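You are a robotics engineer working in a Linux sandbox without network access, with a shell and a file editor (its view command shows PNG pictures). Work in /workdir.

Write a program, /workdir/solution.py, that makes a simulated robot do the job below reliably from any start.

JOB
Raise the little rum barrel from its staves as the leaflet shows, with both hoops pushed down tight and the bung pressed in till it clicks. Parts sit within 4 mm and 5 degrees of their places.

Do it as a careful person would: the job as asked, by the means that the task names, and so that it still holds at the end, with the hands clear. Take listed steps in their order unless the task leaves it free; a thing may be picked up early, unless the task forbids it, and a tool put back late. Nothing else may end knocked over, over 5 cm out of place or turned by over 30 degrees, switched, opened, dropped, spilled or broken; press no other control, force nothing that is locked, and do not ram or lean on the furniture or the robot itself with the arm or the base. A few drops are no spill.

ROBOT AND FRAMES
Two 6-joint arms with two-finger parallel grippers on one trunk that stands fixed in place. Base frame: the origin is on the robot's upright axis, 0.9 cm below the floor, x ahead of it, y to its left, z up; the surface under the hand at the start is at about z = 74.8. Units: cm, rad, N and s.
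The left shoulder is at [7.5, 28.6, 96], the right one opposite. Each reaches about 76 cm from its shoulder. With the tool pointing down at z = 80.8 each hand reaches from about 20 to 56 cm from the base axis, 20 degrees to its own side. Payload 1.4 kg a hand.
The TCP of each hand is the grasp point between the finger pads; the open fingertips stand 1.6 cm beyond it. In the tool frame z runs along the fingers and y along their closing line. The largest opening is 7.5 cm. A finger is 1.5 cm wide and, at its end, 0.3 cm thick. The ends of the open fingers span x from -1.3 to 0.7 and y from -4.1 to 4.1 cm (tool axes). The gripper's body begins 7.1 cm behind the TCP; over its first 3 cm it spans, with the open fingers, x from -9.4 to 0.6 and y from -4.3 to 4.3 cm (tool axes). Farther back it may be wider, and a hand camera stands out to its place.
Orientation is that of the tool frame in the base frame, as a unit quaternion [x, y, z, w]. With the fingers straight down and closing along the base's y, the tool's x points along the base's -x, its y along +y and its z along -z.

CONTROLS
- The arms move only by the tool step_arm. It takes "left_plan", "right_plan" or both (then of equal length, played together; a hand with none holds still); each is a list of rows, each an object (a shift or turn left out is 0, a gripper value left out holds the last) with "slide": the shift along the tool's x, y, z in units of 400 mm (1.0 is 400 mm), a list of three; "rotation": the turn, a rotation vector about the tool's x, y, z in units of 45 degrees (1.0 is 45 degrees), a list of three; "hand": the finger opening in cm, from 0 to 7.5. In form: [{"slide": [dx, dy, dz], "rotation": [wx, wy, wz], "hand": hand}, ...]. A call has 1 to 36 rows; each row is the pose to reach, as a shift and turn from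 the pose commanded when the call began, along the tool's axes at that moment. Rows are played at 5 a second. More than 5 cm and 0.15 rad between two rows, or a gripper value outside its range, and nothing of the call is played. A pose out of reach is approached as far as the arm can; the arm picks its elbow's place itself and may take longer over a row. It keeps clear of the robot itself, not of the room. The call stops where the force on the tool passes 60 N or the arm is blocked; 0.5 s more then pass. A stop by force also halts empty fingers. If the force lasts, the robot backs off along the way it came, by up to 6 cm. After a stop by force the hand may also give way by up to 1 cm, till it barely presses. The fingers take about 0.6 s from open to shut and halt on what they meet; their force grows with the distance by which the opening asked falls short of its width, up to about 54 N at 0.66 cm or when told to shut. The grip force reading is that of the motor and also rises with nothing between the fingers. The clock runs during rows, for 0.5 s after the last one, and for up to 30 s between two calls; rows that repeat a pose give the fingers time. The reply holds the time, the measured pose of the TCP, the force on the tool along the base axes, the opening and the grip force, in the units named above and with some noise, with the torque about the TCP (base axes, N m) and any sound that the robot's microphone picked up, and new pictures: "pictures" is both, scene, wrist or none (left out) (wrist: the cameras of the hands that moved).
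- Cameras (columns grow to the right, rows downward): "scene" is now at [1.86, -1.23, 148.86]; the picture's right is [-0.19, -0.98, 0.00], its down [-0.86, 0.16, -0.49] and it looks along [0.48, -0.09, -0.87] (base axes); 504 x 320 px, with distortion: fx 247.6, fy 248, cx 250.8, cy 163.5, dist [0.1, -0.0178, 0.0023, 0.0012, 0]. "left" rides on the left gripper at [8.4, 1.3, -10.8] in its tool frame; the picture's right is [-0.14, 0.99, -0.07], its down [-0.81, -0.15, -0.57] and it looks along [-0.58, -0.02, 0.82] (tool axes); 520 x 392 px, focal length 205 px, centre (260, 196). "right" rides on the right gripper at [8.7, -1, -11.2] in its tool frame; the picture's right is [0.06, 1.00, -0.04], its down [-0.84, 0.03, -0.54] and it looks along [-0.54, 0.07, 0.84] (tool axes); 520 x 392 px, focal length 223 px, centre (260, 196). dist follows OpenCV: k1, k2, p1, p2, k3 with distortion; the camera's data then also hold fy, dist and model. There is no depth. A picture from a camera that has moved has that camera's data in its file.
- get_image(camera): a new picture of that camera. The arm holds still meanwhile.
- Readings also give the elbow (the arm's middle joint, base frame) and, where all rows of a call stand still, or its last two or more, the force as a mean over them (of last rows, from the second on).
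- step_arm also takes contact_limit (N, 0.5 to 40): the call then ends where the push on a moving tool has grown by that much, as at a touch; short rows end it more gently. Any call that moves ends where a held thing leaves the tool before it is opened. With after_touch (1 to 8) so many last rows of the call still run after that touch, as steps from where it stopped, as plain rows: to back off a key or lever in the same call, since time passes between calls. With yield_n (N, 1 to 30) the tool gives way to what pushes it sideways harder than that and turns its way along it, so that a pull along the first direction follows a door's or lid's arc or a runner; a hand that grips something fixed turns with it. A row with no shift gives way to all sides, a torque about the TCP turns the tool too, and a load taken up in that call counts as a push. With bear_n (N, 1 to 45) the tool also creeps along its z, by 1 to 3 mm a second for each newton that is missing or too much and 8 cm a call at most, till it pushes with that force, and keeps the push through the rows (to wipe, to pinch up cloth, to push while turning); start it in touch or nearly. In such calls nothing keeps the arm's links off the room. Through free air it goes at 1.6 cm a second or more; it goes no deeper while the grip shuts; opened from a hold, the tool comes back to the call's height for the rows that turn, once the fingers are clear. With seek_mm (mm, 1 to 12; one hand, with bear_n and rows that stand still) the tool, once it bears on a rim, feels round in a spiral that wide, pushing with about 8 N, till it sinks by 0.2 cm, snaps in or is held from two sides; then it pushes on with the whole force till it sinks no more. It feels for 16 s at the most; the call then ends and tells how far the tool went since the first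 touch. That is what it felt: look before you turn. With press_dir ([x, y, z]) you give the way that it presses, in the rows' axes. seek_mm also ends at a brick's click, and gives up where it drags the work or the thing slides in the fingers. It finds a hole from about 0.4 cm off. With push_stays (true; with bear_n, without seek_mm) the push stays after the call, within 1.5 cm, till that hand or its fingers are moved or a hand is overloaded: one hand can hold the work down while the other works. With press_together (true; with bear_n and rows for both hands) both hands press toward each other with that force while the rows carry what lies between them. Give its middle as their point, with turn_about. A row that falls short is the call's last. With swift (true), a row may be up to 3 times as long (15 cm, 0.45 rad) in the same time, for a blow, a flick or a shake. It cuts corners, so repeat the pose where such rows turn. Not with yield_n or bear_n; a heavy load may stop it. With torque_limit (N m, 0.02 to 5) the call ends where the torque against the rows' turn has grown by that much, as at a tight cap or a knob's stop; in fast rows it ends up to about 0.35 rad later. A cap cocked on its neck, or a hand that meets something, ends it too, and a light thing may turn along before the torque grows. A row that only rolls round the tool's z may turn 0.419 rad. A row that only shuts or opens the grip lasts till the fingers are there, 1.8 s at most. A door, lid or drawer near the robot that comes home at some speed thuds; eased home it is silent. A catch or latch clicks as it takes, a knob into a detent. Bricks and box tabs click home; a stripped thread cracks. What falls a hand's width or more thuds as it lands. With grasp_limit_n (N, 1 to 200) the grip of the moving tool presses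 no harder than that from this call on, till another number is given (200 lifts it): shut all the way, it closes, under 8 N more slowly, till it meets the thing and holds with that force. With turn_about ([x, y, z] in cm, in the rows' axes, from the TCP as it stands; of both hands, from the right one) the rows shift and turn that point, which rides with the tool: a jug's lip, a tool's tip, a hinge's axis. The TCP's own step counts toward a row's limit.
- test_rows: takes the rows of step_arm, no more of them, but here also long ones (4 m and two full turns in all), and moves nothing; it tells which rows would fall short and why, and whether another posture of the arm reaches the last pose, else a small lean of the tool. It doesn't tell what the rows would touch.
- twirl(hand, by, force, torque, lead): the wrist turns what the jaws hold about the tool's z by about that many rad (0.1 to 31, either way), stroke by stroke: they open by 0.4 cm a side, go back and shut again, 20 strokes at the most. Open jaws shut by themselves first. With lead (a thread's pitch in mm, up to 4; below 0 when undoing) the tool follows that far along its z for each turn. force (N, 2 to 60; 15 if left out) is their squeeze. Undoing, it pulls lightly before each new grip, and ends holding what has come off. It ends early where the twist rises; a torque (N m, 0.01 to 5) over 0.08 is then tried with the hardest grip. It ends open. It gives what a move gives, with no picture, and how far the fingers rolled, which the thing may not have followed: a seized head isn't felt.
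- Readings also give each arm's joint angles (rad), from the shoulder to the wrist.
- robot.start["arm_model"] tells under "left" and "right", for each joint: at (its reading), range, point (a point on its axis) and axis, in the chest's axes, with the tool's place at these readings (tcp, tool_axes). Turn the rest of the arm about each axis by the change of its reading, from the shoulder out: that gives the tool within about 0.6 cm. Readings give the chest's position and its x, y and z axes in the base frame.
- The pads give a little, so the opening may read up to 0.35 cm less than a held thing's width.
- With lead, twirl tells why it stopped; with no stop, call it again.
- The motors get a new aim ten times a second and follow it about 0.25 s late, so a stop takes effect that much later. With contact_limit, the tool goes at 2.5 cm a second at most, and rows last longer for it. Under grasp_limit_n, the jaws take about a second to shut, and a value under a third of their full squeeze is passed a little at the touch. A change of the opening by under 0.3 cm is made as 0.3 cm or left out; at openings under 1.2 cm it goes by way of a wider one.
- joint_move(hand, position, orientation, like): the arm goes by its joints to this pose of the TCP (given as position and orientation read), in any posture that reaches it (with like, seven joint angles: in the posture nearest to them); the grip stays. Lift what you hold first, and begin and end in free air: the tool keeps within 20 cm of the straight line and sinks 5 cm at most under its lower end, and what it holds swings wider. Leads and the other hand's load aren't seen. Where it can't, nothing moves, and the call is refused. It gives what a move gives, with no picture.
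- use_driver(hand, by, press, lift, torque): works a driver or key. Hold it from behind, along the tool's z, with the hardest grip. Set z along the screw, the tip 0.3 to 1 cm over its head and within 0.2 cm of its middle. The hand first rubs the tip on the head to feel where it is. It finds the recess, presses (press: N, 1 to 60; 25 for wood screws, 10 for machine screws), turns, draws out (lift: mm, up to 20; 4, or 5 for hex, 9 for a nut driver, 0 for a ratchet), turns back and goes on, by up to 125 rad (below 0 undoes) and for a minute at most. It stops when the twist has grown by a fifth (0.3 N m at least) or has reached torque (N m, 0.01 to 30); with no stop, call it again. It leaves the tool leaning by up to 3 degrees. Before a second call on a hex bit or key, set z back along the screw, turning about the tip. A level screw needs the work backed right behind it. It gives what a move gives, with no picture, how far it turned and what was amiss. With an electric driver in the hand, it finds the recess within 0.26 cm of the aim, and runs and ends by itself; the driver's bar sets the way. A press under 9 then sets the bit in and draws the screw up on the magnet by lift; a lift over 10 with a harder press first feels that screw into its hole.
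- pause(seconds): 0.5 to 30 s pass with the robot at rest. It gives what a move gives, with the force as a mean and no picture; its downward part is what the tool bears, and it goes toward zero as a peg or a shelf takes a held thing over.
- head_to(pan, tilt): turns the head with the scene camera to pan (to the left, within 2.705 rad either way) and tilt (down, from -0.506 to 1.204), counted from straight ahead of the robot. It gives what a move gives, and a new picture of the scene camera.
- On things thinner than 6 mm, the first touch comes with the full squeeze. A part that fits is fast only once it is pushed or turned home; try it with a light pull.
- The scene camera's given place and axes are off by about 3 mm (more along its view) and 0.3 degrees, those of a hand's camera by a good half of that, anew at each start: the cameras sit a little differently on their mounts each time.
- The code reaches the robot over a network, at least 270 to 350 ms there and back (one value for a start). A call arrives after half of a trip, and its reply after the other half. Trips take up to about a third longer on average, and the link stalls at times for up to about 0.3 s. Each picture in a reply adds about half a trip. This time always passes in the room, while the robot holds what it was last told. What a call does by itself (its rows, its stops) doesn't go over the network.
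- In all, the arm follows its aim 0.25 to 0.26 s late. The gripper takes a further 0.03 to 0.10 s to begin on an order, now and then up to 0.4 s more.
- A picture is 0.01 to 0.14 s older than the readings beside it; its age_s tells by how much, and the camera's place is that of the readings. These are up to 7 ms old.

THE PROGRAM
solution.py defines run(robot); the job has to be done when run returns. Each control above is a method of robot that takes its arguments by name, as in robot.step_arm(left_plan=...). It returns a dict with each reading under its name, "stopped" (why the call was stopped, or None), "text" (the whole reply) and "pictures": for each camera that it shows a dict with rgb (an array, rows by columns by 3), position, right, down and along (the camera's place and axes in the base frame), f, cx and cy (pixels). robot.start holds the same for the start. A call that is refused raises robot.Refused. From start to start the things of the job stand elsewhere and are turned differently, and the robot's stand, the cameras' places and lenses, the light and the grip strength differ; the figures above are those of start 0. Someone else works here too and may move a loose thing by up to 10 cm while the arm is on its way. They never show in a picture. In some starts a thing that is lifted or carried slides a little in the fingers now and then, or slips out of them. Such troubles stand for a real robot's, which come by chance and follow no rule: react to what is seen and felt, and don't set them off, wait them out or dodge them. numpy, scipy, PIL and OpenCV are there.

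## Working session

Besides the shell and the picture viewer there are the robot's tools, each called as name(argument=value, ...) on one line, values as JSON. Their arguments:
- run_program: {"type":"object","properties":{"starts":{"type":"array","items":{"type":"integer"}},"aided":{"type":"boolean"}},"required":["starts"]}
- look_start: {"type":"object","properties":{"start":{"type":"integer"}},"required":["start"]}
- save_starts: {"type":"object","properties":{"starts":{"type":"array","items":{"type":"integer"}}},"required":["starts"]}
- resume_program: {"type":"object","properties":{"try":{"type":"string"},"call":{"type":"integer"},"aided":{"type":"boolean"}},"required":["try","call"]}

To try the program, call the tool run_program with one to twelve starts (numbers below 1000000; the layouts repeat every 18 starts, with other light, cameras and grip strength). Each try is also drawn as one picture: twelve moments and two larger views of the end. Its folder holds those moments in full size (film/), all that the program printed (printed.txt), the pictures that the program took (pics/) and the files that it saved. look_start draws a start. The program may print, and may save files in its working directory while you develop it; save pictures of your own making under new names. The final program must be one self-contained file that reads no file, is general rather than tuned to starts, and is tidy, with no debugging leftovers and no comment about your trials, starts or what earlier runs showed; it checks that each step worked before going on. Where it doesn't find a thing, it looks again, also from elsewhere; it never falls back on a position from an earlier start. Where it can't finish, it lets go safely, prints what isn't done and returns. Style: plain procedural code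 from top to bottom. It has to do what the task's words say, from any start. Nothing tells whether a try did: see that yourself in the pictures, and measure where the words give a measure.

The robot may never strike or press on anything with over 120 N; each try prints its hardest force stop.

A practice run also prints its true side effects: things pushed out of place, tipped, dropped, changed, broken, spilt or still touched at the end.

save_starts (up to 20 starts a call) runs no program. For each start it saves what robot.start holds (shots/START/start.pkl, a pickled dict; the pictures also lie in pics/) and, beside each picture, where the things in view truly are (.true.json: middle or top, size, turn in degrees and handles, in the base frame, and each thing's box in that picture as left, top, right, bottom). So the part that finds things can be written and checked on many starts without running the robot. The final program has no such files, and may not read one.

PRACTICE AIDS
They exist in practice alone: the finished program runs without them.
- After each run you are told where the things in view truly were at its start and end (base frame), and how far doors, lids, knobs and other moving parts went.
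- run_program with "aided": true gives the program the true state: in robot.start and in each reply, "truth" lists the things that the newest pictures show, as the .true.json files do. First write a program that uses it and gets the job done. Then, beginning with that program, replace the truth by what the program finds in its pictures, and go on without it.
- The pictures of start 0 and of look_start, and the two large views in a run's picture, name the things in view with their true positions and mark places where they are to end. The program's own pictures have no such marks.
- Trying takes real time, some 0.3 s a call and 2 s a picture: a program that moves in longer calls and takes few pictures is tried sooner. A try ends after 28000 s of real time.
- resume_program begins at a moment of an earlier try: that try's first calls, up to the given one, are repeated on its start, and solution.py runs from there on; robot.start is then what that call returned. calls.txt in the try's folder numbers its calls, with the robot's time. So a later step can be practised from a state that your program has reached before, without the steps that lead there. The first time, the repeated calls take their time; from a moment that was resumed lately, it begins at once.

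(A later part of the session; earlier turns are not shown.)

```bash
cd /workdir && wc -l src/*.py && cat src/8_taking.py
```

```text
   151 src/1_geometry.py
   166 src/2_shapes.py
   215 src/3_calibration.py
    74 src/4_vision.py
   173 src/5_fitting.py
   341 src/6_finding.py
   275 src/7_moving.py
   557 src/8_taking.py
   534 src/9_job.py
  2486 total


# ---------------------------------------------------------------- taking things and passing them on

STAND_OFF = 5.0
HEAD_DIP = 0.15       # the tilt at which the head goes in between the staves
PASSED_ON = STAVES + tuple(HOOPS)
PARTS = PASSED_ON + ("head", "bung")
SQUARE = np.array(rectangle(-1, 1, -1, 1, 0))
LEADING_POINTS = {kind: SQUARE * [0.5, 1.8, 0] + [-1.1, 0, -STAVE_END] if kind in STAVES else 0.6 * SHAPES[kind]["radius"] * SQUARE
                  for kind in SHAPES}


def grip_family(spots, frames, slants, depths, widths, costs=0.0):
    """Grips that meet a thing at these spots, close along the frames' y and come along their z, slanted about y."""
    spot, flip, slant, depth = grid(np.arange(len(spots)), [0, np.pi], slants, depths)
    T = (shift(*np.transpose(spots)) @ frames)[spot] @ spin(EZ, flip) @ spin(EY, -slant) @ shift(0.3 * depth, 0, depth - FINGERTIP)
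    return {"T": T, "held": T, "slide": 0 * depth, "width": np.broadcast_to(widths, len(spots))[spot], "span": np.max(widths) + 0 * depth,
            "cost": np.broadcast_to(costs, len(spots))[spot] + 0.8 * (slant - 0.2) ** 2 + 0.4 / depth ** 2}


def scoop_family(rims, tilts, width, span):
    """Grips that slide one finger under a raised rim, which tilts up as they shut. The rims' y points down, their z inward."""
    rim, flip, slant, tilt, drop = grid(np.arange(len(rims)), [0, np.pi], [-0.1, 0.25, 0.6], tilts, [0.45, 0.6, 0.8, 1.0])
    fingers = spin(EZ, flip) @ spin(EY, -slant) @ shift(0, 0, -FINGERTIP)
    return {"T": rims[rim] @ shift(0, drop, -0.3) @ spin(EX, -tilt) @ shift(0, -span / 2 - 0.4) @ fingers,
            "held": rims[rim] @ shift(0, -width / 2, np.minimum(drop / np.sin(tilt), 2.0)) @ fingers,
            "slide": np.minimum(0.6 + drop / np.tan(tilt), 2.3), "width": width + 0 * drop, "span": span + 0 * drop,
            "cost": 1 + 2 * (slant - 0.1) ** 2 + 2 * (np.sin(tilt) / drop) ** 2 + 0.3 / drop ** 2}


def stave_grips(size):
    """By the edges, or by the faces from a side or from an end."""
    def radii(z):
        return [np.interp(z, STAVE_SECTIONS[:, 0], column) for column in STAVE_SECTIONS.T[1:]]

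    z, roll, way = grid([-5.0, -4.0, -3.0, -1.5, 0, 1.5, 4.0, 5.0], [-0.2, 0, 0.2], [1, -1])
    outside = radii(z)[1]
    families = [grip_family(size * np.c_[outside * np.cos(EIGHTH / 2) - STAVE_RADIUS, 0 * z, z],
                            spin(EZ, roll) @ spin(EY, way * np.pi / 2), [-0.6, -0.3, 0, 0.25, 0.5, 0.75, 1.0], [0.42, 0.55, 0.7, 0.9, 1.4],
                            2 * size * outside * np.sin(EIGHTH / 2), 0.01 * (z + 2) ** 2 + 2.5 * abs(roll))]
    z, roll, way = grid([-5.2, -3.5, -1.8, 0, 1.4, 3.7], [-0.2, 0, 0.2], [1, -1])
    inside, outside = radii(z)
    families.append(grip_family(size * np.c_[(inside + outside) / 2 - STAVE_RADIUS, 0 * z, z],
                                spin(EY, -0.04 * z) @ spin(EZ, roll) @ spin(EX, way * np.pi / 2) @ spin(EZ, np.pi / 2),
                                [-0.4, -0.1, 0.2, 0.5, 0.8], [0.8, 1.4], size * (outside - inside), 0.01 * (z + 2) ** 2 + 3 * abs(roll)))
    for z, lean, way, depth in ((-6.3, 0.17, 0, 1.1), (6.27, -0.21, np.pi, 1.0)):
        inside, outside = radii(z)
        families.append(grip_family(size * np.array([[(inside + outside) / 2 - STAVE_RADIUS, 0, z]]),
                                    spin(EY, lean) @ spin(EX, way) @ spin(EZ, np.pi / 2), np.arange(-0.2, 0.9, 0.12), [depth],
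                                    size * (outside - inside)))
        rim = shift(-0.5 * size, 0, np.sign(z) * size * STAVE_END) @ spin(EY, lean) @ spin(EX, way) @ spin(EZ, -np.pi / 2)
        families.append(scoop_family(rim[None], [0.2, 0.35, 0.5], size * 1.4, 6.6))
    z, way = grid([-6.5, -5.5, -4.5, -3, 4, 5, 6], [1, -1])
    rims = shift(*size * np.array([radii(z)[1] * np.cos(EIGHTH / 2) - STAVE_RADIUS, way * radii(z)[1] * np.sin(EIGHTH / 2), z]))
    families.append(scoop_family(rims @ spin(EX, way * np.pi / 2) @ spin(EZ, -np.pi / 2), [0.4, 0.55, 0.7, 0.85], size * 1.3, 5.2))
    z, way = grid([-2, 0, 2], [1, -1])
    rims = shift(*size * np.array([radii(z)[0] - STAVE_RADIUS, 2.35 * way, z]))
    families.append(scoop_family(rims @ spin(EX, way * np.pi / 2) @ spin(EZ, np.pi / 2), [0.35, 0.5], size * 1.3, 5.2))
    return joined(families)


def round_grips(size, kind):
    """The head by its collar, the bung by its cap, a hoop or the foot's band by its wall."""
    around = spin(EZ, np.arange(24) * np.pi / 12)
    if kind in ("head", "bung"):
        height, width = (1.7, 3.12) if kind == "head" else (2.2, 2.52)
        number, roll = grid(np.arange(24), [-0.2, 0, 0.2] if kind == "head" else [-0.9, -0.8, -0.7, -0.5, 0, 0.5, 0.7, 0.8, 0.9])
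        return grip_family(size * height * around[number, :3, 2], around[number] @ spin(EX, np.pi + roll), [-0.55, -0.28, 0, 0.28, 0.55],
                           [0.65], size * (width * np.cos(roll) + 1.3 * np.sin(abs(roll))), 6 * abs(roll))
    lower, upper, height = HOOPS.get(kind, (5.28, 6.29, BAND_HEIGHT))
    return grip_family(size * apply(around, [[0, upper - 0.08, height]])[:, 0],
                       around @ spin(EX, np.pi + np.arctan2(lower - upper, height)), [-0.55, -0.28, 0, 0.28, 0.5, 0.75],
                       [0.55 * min(height, 3) * size], 0.3)


def grips_for(w, kind):
    """Poses of the tool on a thing, with its width there and what speaks against each. The firm ones serve in mid-air."""
    kind = kind.replace("tap", "oak")
    if kind not in w["grips"]:
        grips = w["grips"][kind] = stave_grips(w["size"]) if kind in STAVES else round_grips(w["size"], kind)
        grips["firm"] = (grips["cost"] < grips["cost"].min() + 0.15) | by_upper_end(grips) & (grips["slide"] == 0)
    return w["grips"][kind]


def by_upper_end(grips):
    return (grips["held"][:, 2, 3] > 5.3) & (grips["held"][:, 2, 2] < -0.5) & (grips["width"] < 3)


def reach_costs(w, hand, least, poses, *more):
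    """How awkward these tool poses are for this arm, each together with the further ones, and its postures in them."""
    q, room = postures(w, hand, poses)
    for other in more:
        near, other_room = postures(w, hand, other)
        room = np.where(abs(near - q).max(-1) < 0.7, np.minimum(room, other_room), 0)
    return np.where(room > least, 0.08 / np.maximum(room, 0.03), np.inf), q


def with_air(w, scene, q, costs, least, count=400):
    """Adds to the lowest of these costs for a lack of air around the postures; the others are given up."""
    best = np.argsort(costs)[:count]
    best, result = best[np.isfinite(costs[best])], np.full(len(costs), np.inf)
    if len(best):
        air = clearance(w, scene, q[best])
        result[best] = np.where(air > least, costs[best] + 0.1 / (air - least + 0.15).clip(0.1), np.inf)
    return result


def taking_costs(w, hand, thing, grips, onward=0.0, without=(), gaps=(1.8, 0.8)):
    """For each grip: how awkward it is to take the thing so from where it lies and go on, and the opening for it."""
    poses, lowest = thing["T"] @ grips["T"], hull(w, thing)[:, 2].min()
    scene = scene_for(w, hand, None, without, alone=True) | {"floor": lowest if abs(lowest - w["table"]) < 0.7 else w["table"]}
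    costs, q = reach_costs(w, hand, 0.02, poses, poses @ shift(0, 0, -STAND_OFF), shift(-1, 0, 3) @ poses,
                           poses @ shift(0, 0, grips["slide"]))
    tips = apply(poses, FINGERTIP * EZ + SQUARE * [0.45, 0.5, 0] + SQUARE * EY * np.where(grips["slide"], grips["span"], grips["width"])[:, None, None] / 2)
    costs += grips["cost"] + onward + np.where(tips[..., 2].min(1) > scene["floor"], 0, np.inf)
    costs += sum(6 / (1 + (norm(apply(poses, 3 * SQUARE) - apply(T, 3 * SQUARE)).max(1) / 2.5) ** 2) for T in thing["missed"])
    best, openings = np.full(len(costs), np.inf), np.zeros(len(costs))
    for span in np.unique(grips["span"]):
        for gap, extra in zip(gaps, (np.where(grips["slide"], np.inf, 0), 0.7)):
            scene["opening"] = min(span + gap, 7.5)
            tried = with_air(w, scene, q, np.where(grips["span"] == span, costs + extra, np.inf), 0.08, 500)
            for back in (1.5, STAND_OFF):
                tried = with_air(w, scene, joints_for(hand, poses @ shift(0, 0, -back)), tried, 0.15, 100)
            openings, best = np.where(tried < best, scene["opening"], openings), np.minimum(tried, best)
    return best, openings


def upright(thing, places):
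    return thing["kind"] in STAVES and places[..., 2, 2].min() > 0.9


def hovering(thing, places):
    """Where a thing is held before it is set down at these places."""
    if upright(thing, places):
        return places @ shift(1.5, 0, 4.5)
    return shift(0, 0, 3.5) @ places @ spin(EY, HEAD_DIP * (thing["kind"] == "head"))


def placing_costs(w, hand, thing, grips, places, least_room, least_air):
    """For each grip and each of these poses of the thing: how awkward it is to set it down there from above."""
    costs = np.full((len(grips["held"]), len(places)), np.inf)
    usable = by_upper_end(grips) if upright(thing, places) else grips["cost"] < grips["cost"].min() + (1.2 if thing["kind"] in PASSED_ON else 9)
    for family in (usable & (grips["width"] > 4), usable & (grips["width"] <= 4)):
        if family.any():
            poses, above = ((T @ grips["held"][family, None]).reshape(-1, 4, 4) for T in (places, hovering(thing, places)))
            reach, q = reach_costs(w, hand, least_room, poses, above, poses @ shift(0, 0, -3.5))
            scene = scene_for(w, hand, grips["width"][family].max() + 0.6, [thing], alone=True) | {"load": np.zeros((0, 3))}
            reach = reach.reshape(-1, len(places)) + grips["cost"][family, None]
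            reach[reach.argsort().argsort() > 400 / family.sum()] = np.inf
            costs[family] = with_air(w, scene, q, reach.ravel(), least_air, 3000).reshape(reach.shape)
    return costs


def steer(w, hand, thing, place, eyes, within, tries=4, slack=0.6):
    """Brings the tool, or what it holds, to a pose in the thing's frame, as seen by these hands. Trims the aim for the arm's sag."""
    arm = w["arms"][hand]
    for _ in range(tries):
        aim = thing["T"] @ place @ (inverse(arm["grip"]) if arm["held"] else pose())
        glide(w, hand, shift(*arm["trim"]) @ aim)
        short = (aim - tool(w, hand))[:3, 3]
        arm["trim"] = np.clip(arm["trim"] + 0.6 * max(norm(short) - 0.15, 0) * unit(short), -0.3, [0.3, 0.3, 0.8])
        check_hold(w, hand)
        look(w, *eyes)
        now = arm["held"]["T"] if arm["held"] else tool(w, hand)
        marks = w["size"] * LEADING_POINTS[arm["held"]["kind"]] if arm["held"] else FINGERTIP * np.array([EZ])
        miss = norm(apply(now, marks) - apply(thing["T"] @ place, marks)).max()
        say("  steer", hand, "miss", miss, apply(inverse(thing["T"] @ place) @ now, marks).mean(0) - marks.mean(0), np.degrees(difference(inverse(thing["T"] @ place) @ now, pose())[:3]), arm["trim"])  # DEV
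        if miss < within:
            break
    if miss > within + slack:
        raise RuntimeError("the %s hand stayed %.1f cm off its aim" % (hand, miss))


def confirm(w, thing):
    """Gives up the belief about a thing that the last look didn't bear out."""
    if thing["shown"] > 25 and thing["support"] < 0.45:
        if not holder(w, thing):
            lose(thing)
        raise RuntimeError("the %s is not where it was thought to be" % thing["kind"])


def close_on(w, hand, thing, grips, number):
    """Shuts the fingers on a thing, and checks its width between them."""
    arm = w["arms"][hand]
    before = arm["opening"]
    set_fingers(w, hand, 0)
    if not max(grips["width"][number] - 0.55, 0.08) < arm["opening"] < grips["width"][number] + 0.4:
        set_fingers(w, hand, before)
        glide(w, hand, tool(w, hand) @ shift(0, 0, -STAND_OFF))
        raise RuntimeError("the %s hand missed its grip on the %s" % (hand, thing["kind"]))
    giver = holder(w, thing)
    if giver:
        w["arms"][giver]["held"] = None
    arm.update(held=thing, width=grips["width"][number])
    if grips["slide"][number]:
        put(w, thing, tool(w, hand) @ inverse(grips["held"][number]), [0.15] * 3 + [0.6] * 3)
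    else:
        off_centre = (inverse(tool(w, hand)) @ thing["T"] @ grips["T"][number])[1, 3]
        put(w, thing, shift(*-off_centre * tool(w, hand)[:3, 1]) @ thing["T"], [0.06] * 3 + [0.3] * 3)


def approach(w, hand, thing, grip, opening):
    """Brings the tool to a pose on a thing that lies on the table."""
    park(w, OTHER[hand])
    travel(w, hand, joints_for(hand, thing["T"] @ grip @ shift(0, 0, -STAND_OFF)), opening)
    forget(w, thing["terms"], [0.03] * 3 + [0.2] * 3, 1.0)
    look(w, hand, reaches=(12, 7, 4, 2))
    confirm(w, thing)
    steer(w, hand, thing, grip @ shift(0, 0, -2), [hand], 0.3, 2)
    confirm(w, thing)
    steer(w, hand, thing, grip, [hand], 0.15, 2)


def take(w, hand, thing, grips, number, opening):
    """Takes a thing from where it lies, and lifts it clear."""
    thing["missed"].append(thing["T"] @ grips["T"][number])
    approach(w, hand, thing, grips["T"][number], opening)
    if grips["slide"][number]:
        start = thing["T"] @ grips["T"][number]
        glide(w, hand, shift(*grips["slide"][number] * unit(start[:3, 2] * [1, 1, 0])) @ start, step=0.4)
    close_on(w, hand, thing, grips, number)
    lift(w, hand, 6)
    thing["missed"].clear()
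    inspect(w, thing, hand)


def relocate(w, thing, guesses, *eyes):
    """Finds a thing that may have jumped to near any of these poses, the likeliest first."""
    views, found = [picture(w, hand) for hand in eyes], []
    others = [other for other in known(w, thing, the(w, "leaflet")) if any(in_sight(view, other, 42) for view in views)]
    for T in guesses:
        guess = {"kind": thing["kind"], "T": T}
        found.append((settle(w, views, guess, others, (14, 8, 4, 2), ANY_WAY / 2), guess["T"]))
        share, T = max(found, key=lambda pair: pair[0])
        if share > 0.85 - 0.005 * len(found):
            break
    say("  inspect", len(found), found[0][0], share, difference(T, thing["T"]))  # DEV
    put(w, thing, T if share > 0.5 else thing["T"], [0.04] * 3 + [0.3] * 3)
    fit_world(w, views, (6, 4, 2), PLAY / 4, 42)
    dev_look(w, views)  # DEV
    return views


def slipped(w, thing):
    """Poses that a held thing may have got to by sliding or turning in the fingers."""
    fingers = tool(w, holder(w, thing))
    slips = w["dice"].normal(0, [0.12, 0.2, 0.06, 0.5, 0.1, 0.5], (40, 6)) * np.minimum(np.arange(40) / 10, 1.5)[:, None]
    return [fingers @ nudged(pose(), slip) @ inverse(fingers) @ thing["T"] for slip in slips]


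def inspect(w, thing, *eyes):
    """Finds how a held thing sits in the hand."""
    study_staves(w, relocate(w, thing, slipped(w, thing), *eyes), [thing])
< truncated lines 266-296 >
...   """For each giving hand, each firm grip of the other, and each of these tool poses of its own: how awkward that is."""
    firm, marks = grips["T"][grips["firm"]], [[0, 0, 0], [-4, 0, -16], [9, 0, -12]]
    if "chances" not in grips:
        poses = meeting_poses(w, 5000)
        left, right = (np.float32([postures(w, hand, poses @ T)[1] > 0.15 for T in firm]) for hand in HANDS)
        grips["chances"] = {"left": right @ left.T, "right": left @ right.T}
    like = cdist(apply(held, marks).reshape(-1, 9), apply(firm, marks).reshape(-1, 9)).argmin(1)
    costs = np.array([crowding(held, T) for T in firm]) + grips["cost"][grips["firm"], None] + 0.7
    return {hand: costs + 5 / (grips["chances"][hand][:, like] + 0.5) for hand in HANDS}


def onward_costs(w, thing, grips, places):
    """For each hand and grip: how awkward it is to get the thing to one of the places, from hand to hand if need be."""
    placing = onward = {hand: placing_costs(w, hand, thing, grips, places, 0.14, 0.0).min(1) for hand in HANDS}
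    if thing["kind"] in PASSED_ON:
        passing = grips["passing"] = grips.get("passing") or passing_costs(w, grips, grips["held"])
        for _ in range(3):
            onward = {hand: np.minimum(placing[hand], (passing[hand] + onward[OTHER[hand]][grips["firm"], None]).min(0)) for hand in HANDS}
    say("placing", [placing[hand].min() for hand in HANDS])  # DEV
    return onward


def plan_meeting(w, giver, grips, onward, variety):
    """The giver's posture for passing on what it holds, and the grip in which the other hand takes it."""
    arm, taker = w["arms"][giver], OTHER[giver]
    own, back, poses = inverse(arm["grip"]), shift(0, 0, -STAND_OFF), meeting_poses(w, 40000)
    costs = np.where(grips["firm"], onward, np.inf)
    costs[grips["firm"]] += passing_costs(w, grips, own[None])[giver][:, 0]
    chosen = np.argsort(costs + w["dice"].uniform(0, variety, len(costs)))[:15]
    giving, _ = reach_costs(w, giver, 0.1, poses @ own, poses @ own @ back)
    giving += 0.03 * (poses[:, 2, 3] - w["table"]) + 0.1 * (12 - inside_table(w, poses[:, :3, 3])).clip(0)
    giving += 0.1 * (18 - norm(poses[:, :2, 3] - site_of(w))).clip(0)
    poses, giving = poses[np.isfinite(giving)], giving[np.isfinite(giving)]
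    tools = poses @ grips["T"][chosen, None]
    total = reach_costs(w, taker, 0.1, tools, tools @ back)[0] + giving + costs[chosen, None]
    scenes = scene_for(w, giver, alone=True), scene_for(w, taker, 7.5, alone=True)
    total[total.argsort().argsort() > 80] = np.inf
    for k, n in zip(*np.unravel_index(np.argsort(total, None)[:np.isfinite(total).sum()], total.shape)):
        giver_q = joints_for(giver, poses[n] @ own @ np.array([pose(), back]))
        taker_q = joints_for(taker, tools[k, n] @ np.array([pose(), back]))
        (a, radii), (b, _) = arm_balls(giver, giver_q, arm["width"] + 2), arm_balls(taker, taker_q, grips["width"][chosen[k]] + 2)
        gaps = norm(a[:, None, :, None] - b[None, :, None]) - radii - radii[:, None]
        if (gaps.min() > 0.8 and min(gaps[..., -10:].min(), gaps[..., -10:, :].min()) > 3
                and min(clearance(w, scene, q).min() for scene, q in zip(scenes, (giver_q, taker_q))) > 2.5):
            return giver_q[0], chosen[k]
    return None


def pass_on(w, giver, posture, grips, number):
    """Passes what one hand holds to the other."""
    taker, thing, grip = OTHER[giver], w["arms"][giver]["held"], grips["T"][number]
    park(w, taker)
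    travel(w, giver, posture)
    inspect(w, thing, giver)
    travel(w, taker, joints_for(taker, thing["T"] @ grip @ shift(0, 0, -STAND_OFF)), min(grips["width"][number] + 2.2, 7.5))
    inspect(w, thing, *HANDS)
    confirm(w, thing)
    steer(w, taker, thing, grip @ shift(0, 0, -3), HANDS, 0.4, 2)
    steer(w, taker, thing, grip, HANDS, 0.15, 3)
    close_on(w, taker, thing, grips, number)
    set_fingers(w, giver, w["arms"][giver]["width"] + 2)
    glide(w, giver, tool(w, giver) @ shift(0, 0, -STAND_OFF))
    check_hold(w, taker)
    inspect(w, thing, *HANDS)
    confirm(w, thing)


def present_grip(w, hand):
    arm = w["arms"][hand]
    return {"held": inverse(arm["grip"])[None], "width": np.array([arm["width"]]), "cost": np.zeros(1)}


def burden(w, thing):
    """The things that lie on this one."""
    own = skin(w, thing)
    plan, found = cKDTree(own[:, :2]), []
    for other in known(w, thing, the(w, "leaflet")):
        points = skin(w, other)
        gap, below = plan.query(points[:, :2], distance_upper_bound=0.25)
        rise = points[gap < 1, 2] - own[below[gap < 1], 2]
        if len(rise) > 10 and rise.mean() > 0.5 and not other["kind"].endswith("block"):
            found.append(other)
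    return found


def pick_up(w, things, grips, onward):
    """Takes the handiest of these like things, those near the foot first. Tells whether any could be taken."""
    options = []
    for thing in things:
        for hand in HANDS if not burden(w, thing) and len(thing["missed"]) < 2 else ():
            costs, openings = taking_costs(w, hand, thing, grips, onward[hand])
            costs += 0.2 * min(norm(thing["T"][:2, 3] - site_of(w) - [5, 0]), 25)
            options.append((costs.min(), hand, thing, grips, costs.argmin(), openings[costs.argmin()]))
    cost, *choice = min(options, key=lambda option: option[0], default=[np.inf])
    if np.isfinite(cost):
        say("take", choice[1]["kind"], choice[1]["T"][:3, 3], choice[0], "costs", np.array([o[0] for o in options]).round(1), "grip", grips["T"][choice[3]][:3, 3], grips["T"][choice[3]][:3, 2], choice[4])  # DEV
        take(w, *choice)
    return np.isfinite(cost)


def fetch(w, things, places):
    """Gets the handiest of these like things into a hand that can set it at one of the places. Gives hand and place."""
    lay_aside(w, things)
    kind = things[0]["kind"]
    grips = grips_for(w, kind)
    onward = onward_costs(w, things[0], grips, places)
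    if not any(holder(w, thing) for thing in things) and not pick_up(w, things, grips, onward):
        for thing in things:
            del thing["missed"][:-1]
        badly_turned = [thing for thing in things if not thing["missed"] and at_hand(w, thing)]
        if badly_turned and places[0, 2, 3] > w["table"] + 9:
            set_down(w, badly_turned[0], free_places(w, badly_turned[0], site_of(w)))
        else:
            any(free_up(w, thing, site_of(w)) for thing in things)
        raise RuntimeError("no hand could take the %s as it lay" % kind)
    thing = next(thing for thing in things if holder(w, thing))
    for _ in range(6):
        if thing["kind"] != kind:
            raise RuntimeError("the stave in hand is no %s" % kind)
        hand = holder(w, thing)
        snap(w, "held")  # DEV
        costs = placing_costs(w, hand, thing, present_grip(w, hand), places, 0.05, -0.35)[0]
        if np.isfinite(costs.min()):
            return hand, costs.argmin()
        meetings = (plan_meeting(w, hand, grips, onward[OTHER[hand]], variety) for variety in (0.5, 0.5, 3, 6, 6))
        meeting = kind in PASSED_ON and next(filter(None, meetings), None)
        if not meeting:
            break
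        say("pass", hand, meeting[0], grips["T"][meeting[1]][:3, 3], grips["T"][meeting[1]][:3, 2])  # DEV
        pass_on(w, hand, meeting[0], grips, meeting[1])
    raise RuntimeError("no hand can bring the %s to its place" % kind)


def let_go(w, hand, gap=0.6):
    arm = w["arms"][hand]
    if arm["push"].any():
        ease_off(w, hand)
    thing, arm["held"] = arm["held"], None
    set_fingers(w, hand, max(arm["width"], arm["opening"]) + gap)
    put(w, thing, thing["T"], [0.04] * 3 + [0.3] * 3)
    glide(w, hand, tool(w, hand) @ shift(0, 0, -3.5))


# ---------------------------------------------------------------- making room on the table

def plan_of(w, things):
    """The things' outlines as seen from above."""
    return cKDTree(np.concatenate([hull(w, thing)[::2, :2] for thing in things] + [np.zeros((1, 2))]))


def free_places(w, thing, site, turn=None):
    """Poses in which a thing can lie, or touch if turned so, on the bare table, clear of the others and of the barrel's site."""
    x, y, yaw, side = w["dice"].uniform([24, -48, 0, 0], [56, 48, 2 * np.pi, 1], (3000, 4)).T
    places = shift(x, y) @ spin(EZ, yaw)
    if turn is not None:
        places = places @ pose(turn)
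    elif thing["kind"] in STAVES:
        places = places @ spin(EY, np.where((side > 0.5) | (thing["kind"] == "tap stave"), -np.pi / 2, np.pi / 2))
    points = apply(places, carrying(w, {}, thing, pose())["load"])
    places[:, 2, 3] += w["table"] - (w["size"] * SHAPES[thing["kind"]]["quads"] @ places[:, 2, :3].T).min((0, 1))
    air = np.minimum(plan_of(w, known(w, thing)).query(points[..., :2], distance_upper_bound=9)[0], inside_table(w, points) - 2)
    air = np.minimum(air, norm(points[..., :2] - site) - 11).min(1)
    return places[np.argsort(0.02 * norm(places[:, :2, 3] - [35, 0]) - air.clip(max=3.5))[:min((air > 0.8).sum(), 50)]]


def set_down(w, thing, places):
    """Takes a thing to one of these poses on the table."""
    if not len(places):
        raise RuntimeError("no room on the table for the %s" % thing["kind"])
    hand, number = fetch(w, [thing], places)
    say("set down", thing["kind"], places[number][:3, 3])  # DEV
    park(w, OTHER[hand])
    travel(w, hand, joints_for(hand, hovering(thing, places[number]) @ inverse(w["arms"][hand]["grip"])))
    look(w, hand)
    for height in (1.2, -0.1):
        steer(w, hand, {"T": shift(0, 0, height)}, places[number], [hand], 0.4, 2, 1.5)
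    let_go(w, hand, 1.2)
    look(w, hand, reaches=(12, 7, 4, 2))
    park(w, hand)
    confirm(w, thing)


def ease_of_taking(w, thing, without=()):
    return min(taking_costs(w, hand, thing, grips_for(w, thing["kind"]), 0, without)[0].min() for hand in HANDS)


def at_hand(w, thing):
    return not burden(w, thing) and np.isfinite(ease_of_taking(w, thing))


def shoves(w, thing):
    """Ways to push or drag a thing along the table: a frame at its outline or top with x along the way, the stroke, and its pose then."""
    is_stave, axis = thing["kind"] in STAVES, thing["T"][:3, 2]
    for number in range(0, 8, 1 + is_stave):
        frame = shift(*thing["T"][:2, 3], w["table"]) @ spin(EZ, np.arctan2(axis[1], axis[0]) + number * EIGHTH)
        points = apply(inverse(frame), hull(w, thing))
        for aside, stroke in [(0, 4), (0, 8)] + [(-5.5, 4.5), (5.5, 4.5)] * (is_stave and number % 4 == 2):
            across = points[abs(points[:, 1] - aside) < 1.2, 0]
            move = spin(EZ, -np.arctan(stroke / aside)) if aside else shift(stroke)
            if len(across):
                yield (frame @ shift(across.max() - 0.5 if thing["kind"] in HOOPS else across.min(), aside), stroke,
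                       frame @ move @ inverse(frame) @ thing["T"])
        if is_stave and abs(thing["T"][2, 0]) > 0.9:
            yield frame @ shift(1, 0, points[norm(points[:, :2]) < 1.5, 2].max()), 8, shift(*8 * frame[:3, 0]) @ thing["T"]


def plan_shove(w, thing):
    """The push with shut fingers that makes a thing easiest to take: its cost, the hand, its first and last pose,
    the thing's pose then, and whether the fingers are on top."""
    back, yaw, pitch = grid([0.7, 1.2, 1.8], [-0.5, 0, 0.5], [-0.5, 0, 0.3, 0.55, 0.75, 0.9])
    hooks = grip_family(np.outer(-back, EX), spin(EZ, yaw) @ spin(EY, pitch) @ END_FOR_END @ spin(EZ, np.pi / 2),
                        [-0.3, 0, 0.3, 0.6], [1.0], 0.0, abs(yaw) + 2 * pitch ** 2)
    tips = apply(hooks["T"], FINGERTIP * EZ + SQUARE * [0.6, 0.25, 0])
    hooks["T"][:, :3, 3] += np.c_[-np.repeat(back, len(tips) // len(back)), 0 * tips[:, 0, 0], 0.3 + np.ptp(tips[..., 2], axis=1) / 2] - tips.mean(1)
    lying = [other for other in loose(w, *PARTS) if other is not thing and not upright(other, other["T"])]
    firm, light = (cKDTree(np.concatenate([hull(w, other) for other in group] + [np.zeros((1, 3))])) for group in (known(w, thing, *lying), lying))
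    best, points = (np.inf,), w["size"] * SHAPES[thing["kind"]]["edge"][::3]
    for frame, stroke, result in shoves(w, thing):
        swept = apply(tool_line(thing["T"], result, 1.5)[1:], points)
        cost = sum(weight * np.isfinite(tree.query(swept, distance_upper_bound=0.4)[0]).any(1).mean() for weight, tree in ((12, firm), (4, light)))
        if inside_table(w, result[:3, 3]) < 6 or cost > 8:
            continue
        far = min(norm(result[:2, 3] - arm_root(hand)[:2]) for hand in HANDS)
        cost += min(ease_of_taking(w, thing | {"T": result}, [thing]), 8) + 0.2 * abs(far - 40)
        cost += (frame[2, 3] > w["table"] + 0.5) + w["dice"].uniform(0, 1)
        tools = hooks | {"T": inverse(thing["T"]) @ frame @ hooks["T"]}
        ends = frame @ shift(stroke + 0.5) @ hooks["T"]
        for hand in HANDS if cost < best[0] else ():
            reach, q = reach_costs(w, hand, 0.02, ends, shift(0, 0, 3) @ ends)
            costs = taking_costs(w, hand, thing, tools, cost + with_air(w, scene_for(w, hand, 0, [thing], True), q, reach, 0.1), gaps=[0])[0]
            if costs.min() < best[0]:
                best = (costs.min(), hand, tools["T"][costs.argmin()], inverse(thing["T"]) @ ends[costs.argmin()], result,
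                        frame[2, 3] > w["table"] + 0.5)
    return best


def shove(w, thing):
    """Pushes a thing to where it can be taken. Tells whether there was a way to."""
    cost, *plan = plan_shove(w, thing)
    if plan:
        hand, first, last, result, on_top = plan
        say("shove", thing["kind"], thing["T"][:3, 3], "to", result[:3, 3], hand, cost, on_top)  # DEV
        approach(w, hand, thing, first, 0)
        if on_top:
            glide(w, hand, shift(0, 0, -0.7) @ thing["T"] @ first, push=-4 * EZ)
        glide(w, hand, shift(0, 0, -0.7 * on_top) @ thing["T"] @ last, step=0.4, push=-4 * on_top * EZ)
        thing["T"] = result
        lift(w, hand, 5)
        park(w, hand)
        lose(thing)
        look_around(w)
    return bool(plan)


def neighbours(w, thing):
    """The loose parts close to a thing, the nearest first."""
    plan = plan_of(w, [thing])
    gaps = [(plan.query(hull(w, other)[::3, :2])[0].min() - 0.3 * (hull(w, other)[:, 2].max() - w["table"]), other)
            for other in loose(w, *PARTS) if other is not thing]
    return [other for gap, other in sorted(gaps, key=lambda pair: pair[0]) if gap < 3]


def free_up(w, thing, site, depth=2):
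    """Does one thing toward getting at a part: lays aside what is in its way, or pushes it. Tells whether it could."""
    above, near = burden(w, thing), neighbours(w, thing)
    crowded = above or np.isfinite(ease_of_taking(w, thing, near))
    if not crowded and shove(w, thing):
        return True
    for other in above or near:
        if at_hand(w, other):
            set_down(w, other, free_places(w, other, site))
            return True
    return bool(crowded and shove(w, thing)) or depth > 0 and any(free_up(w, other, site, depth - 1) for other in near)
```

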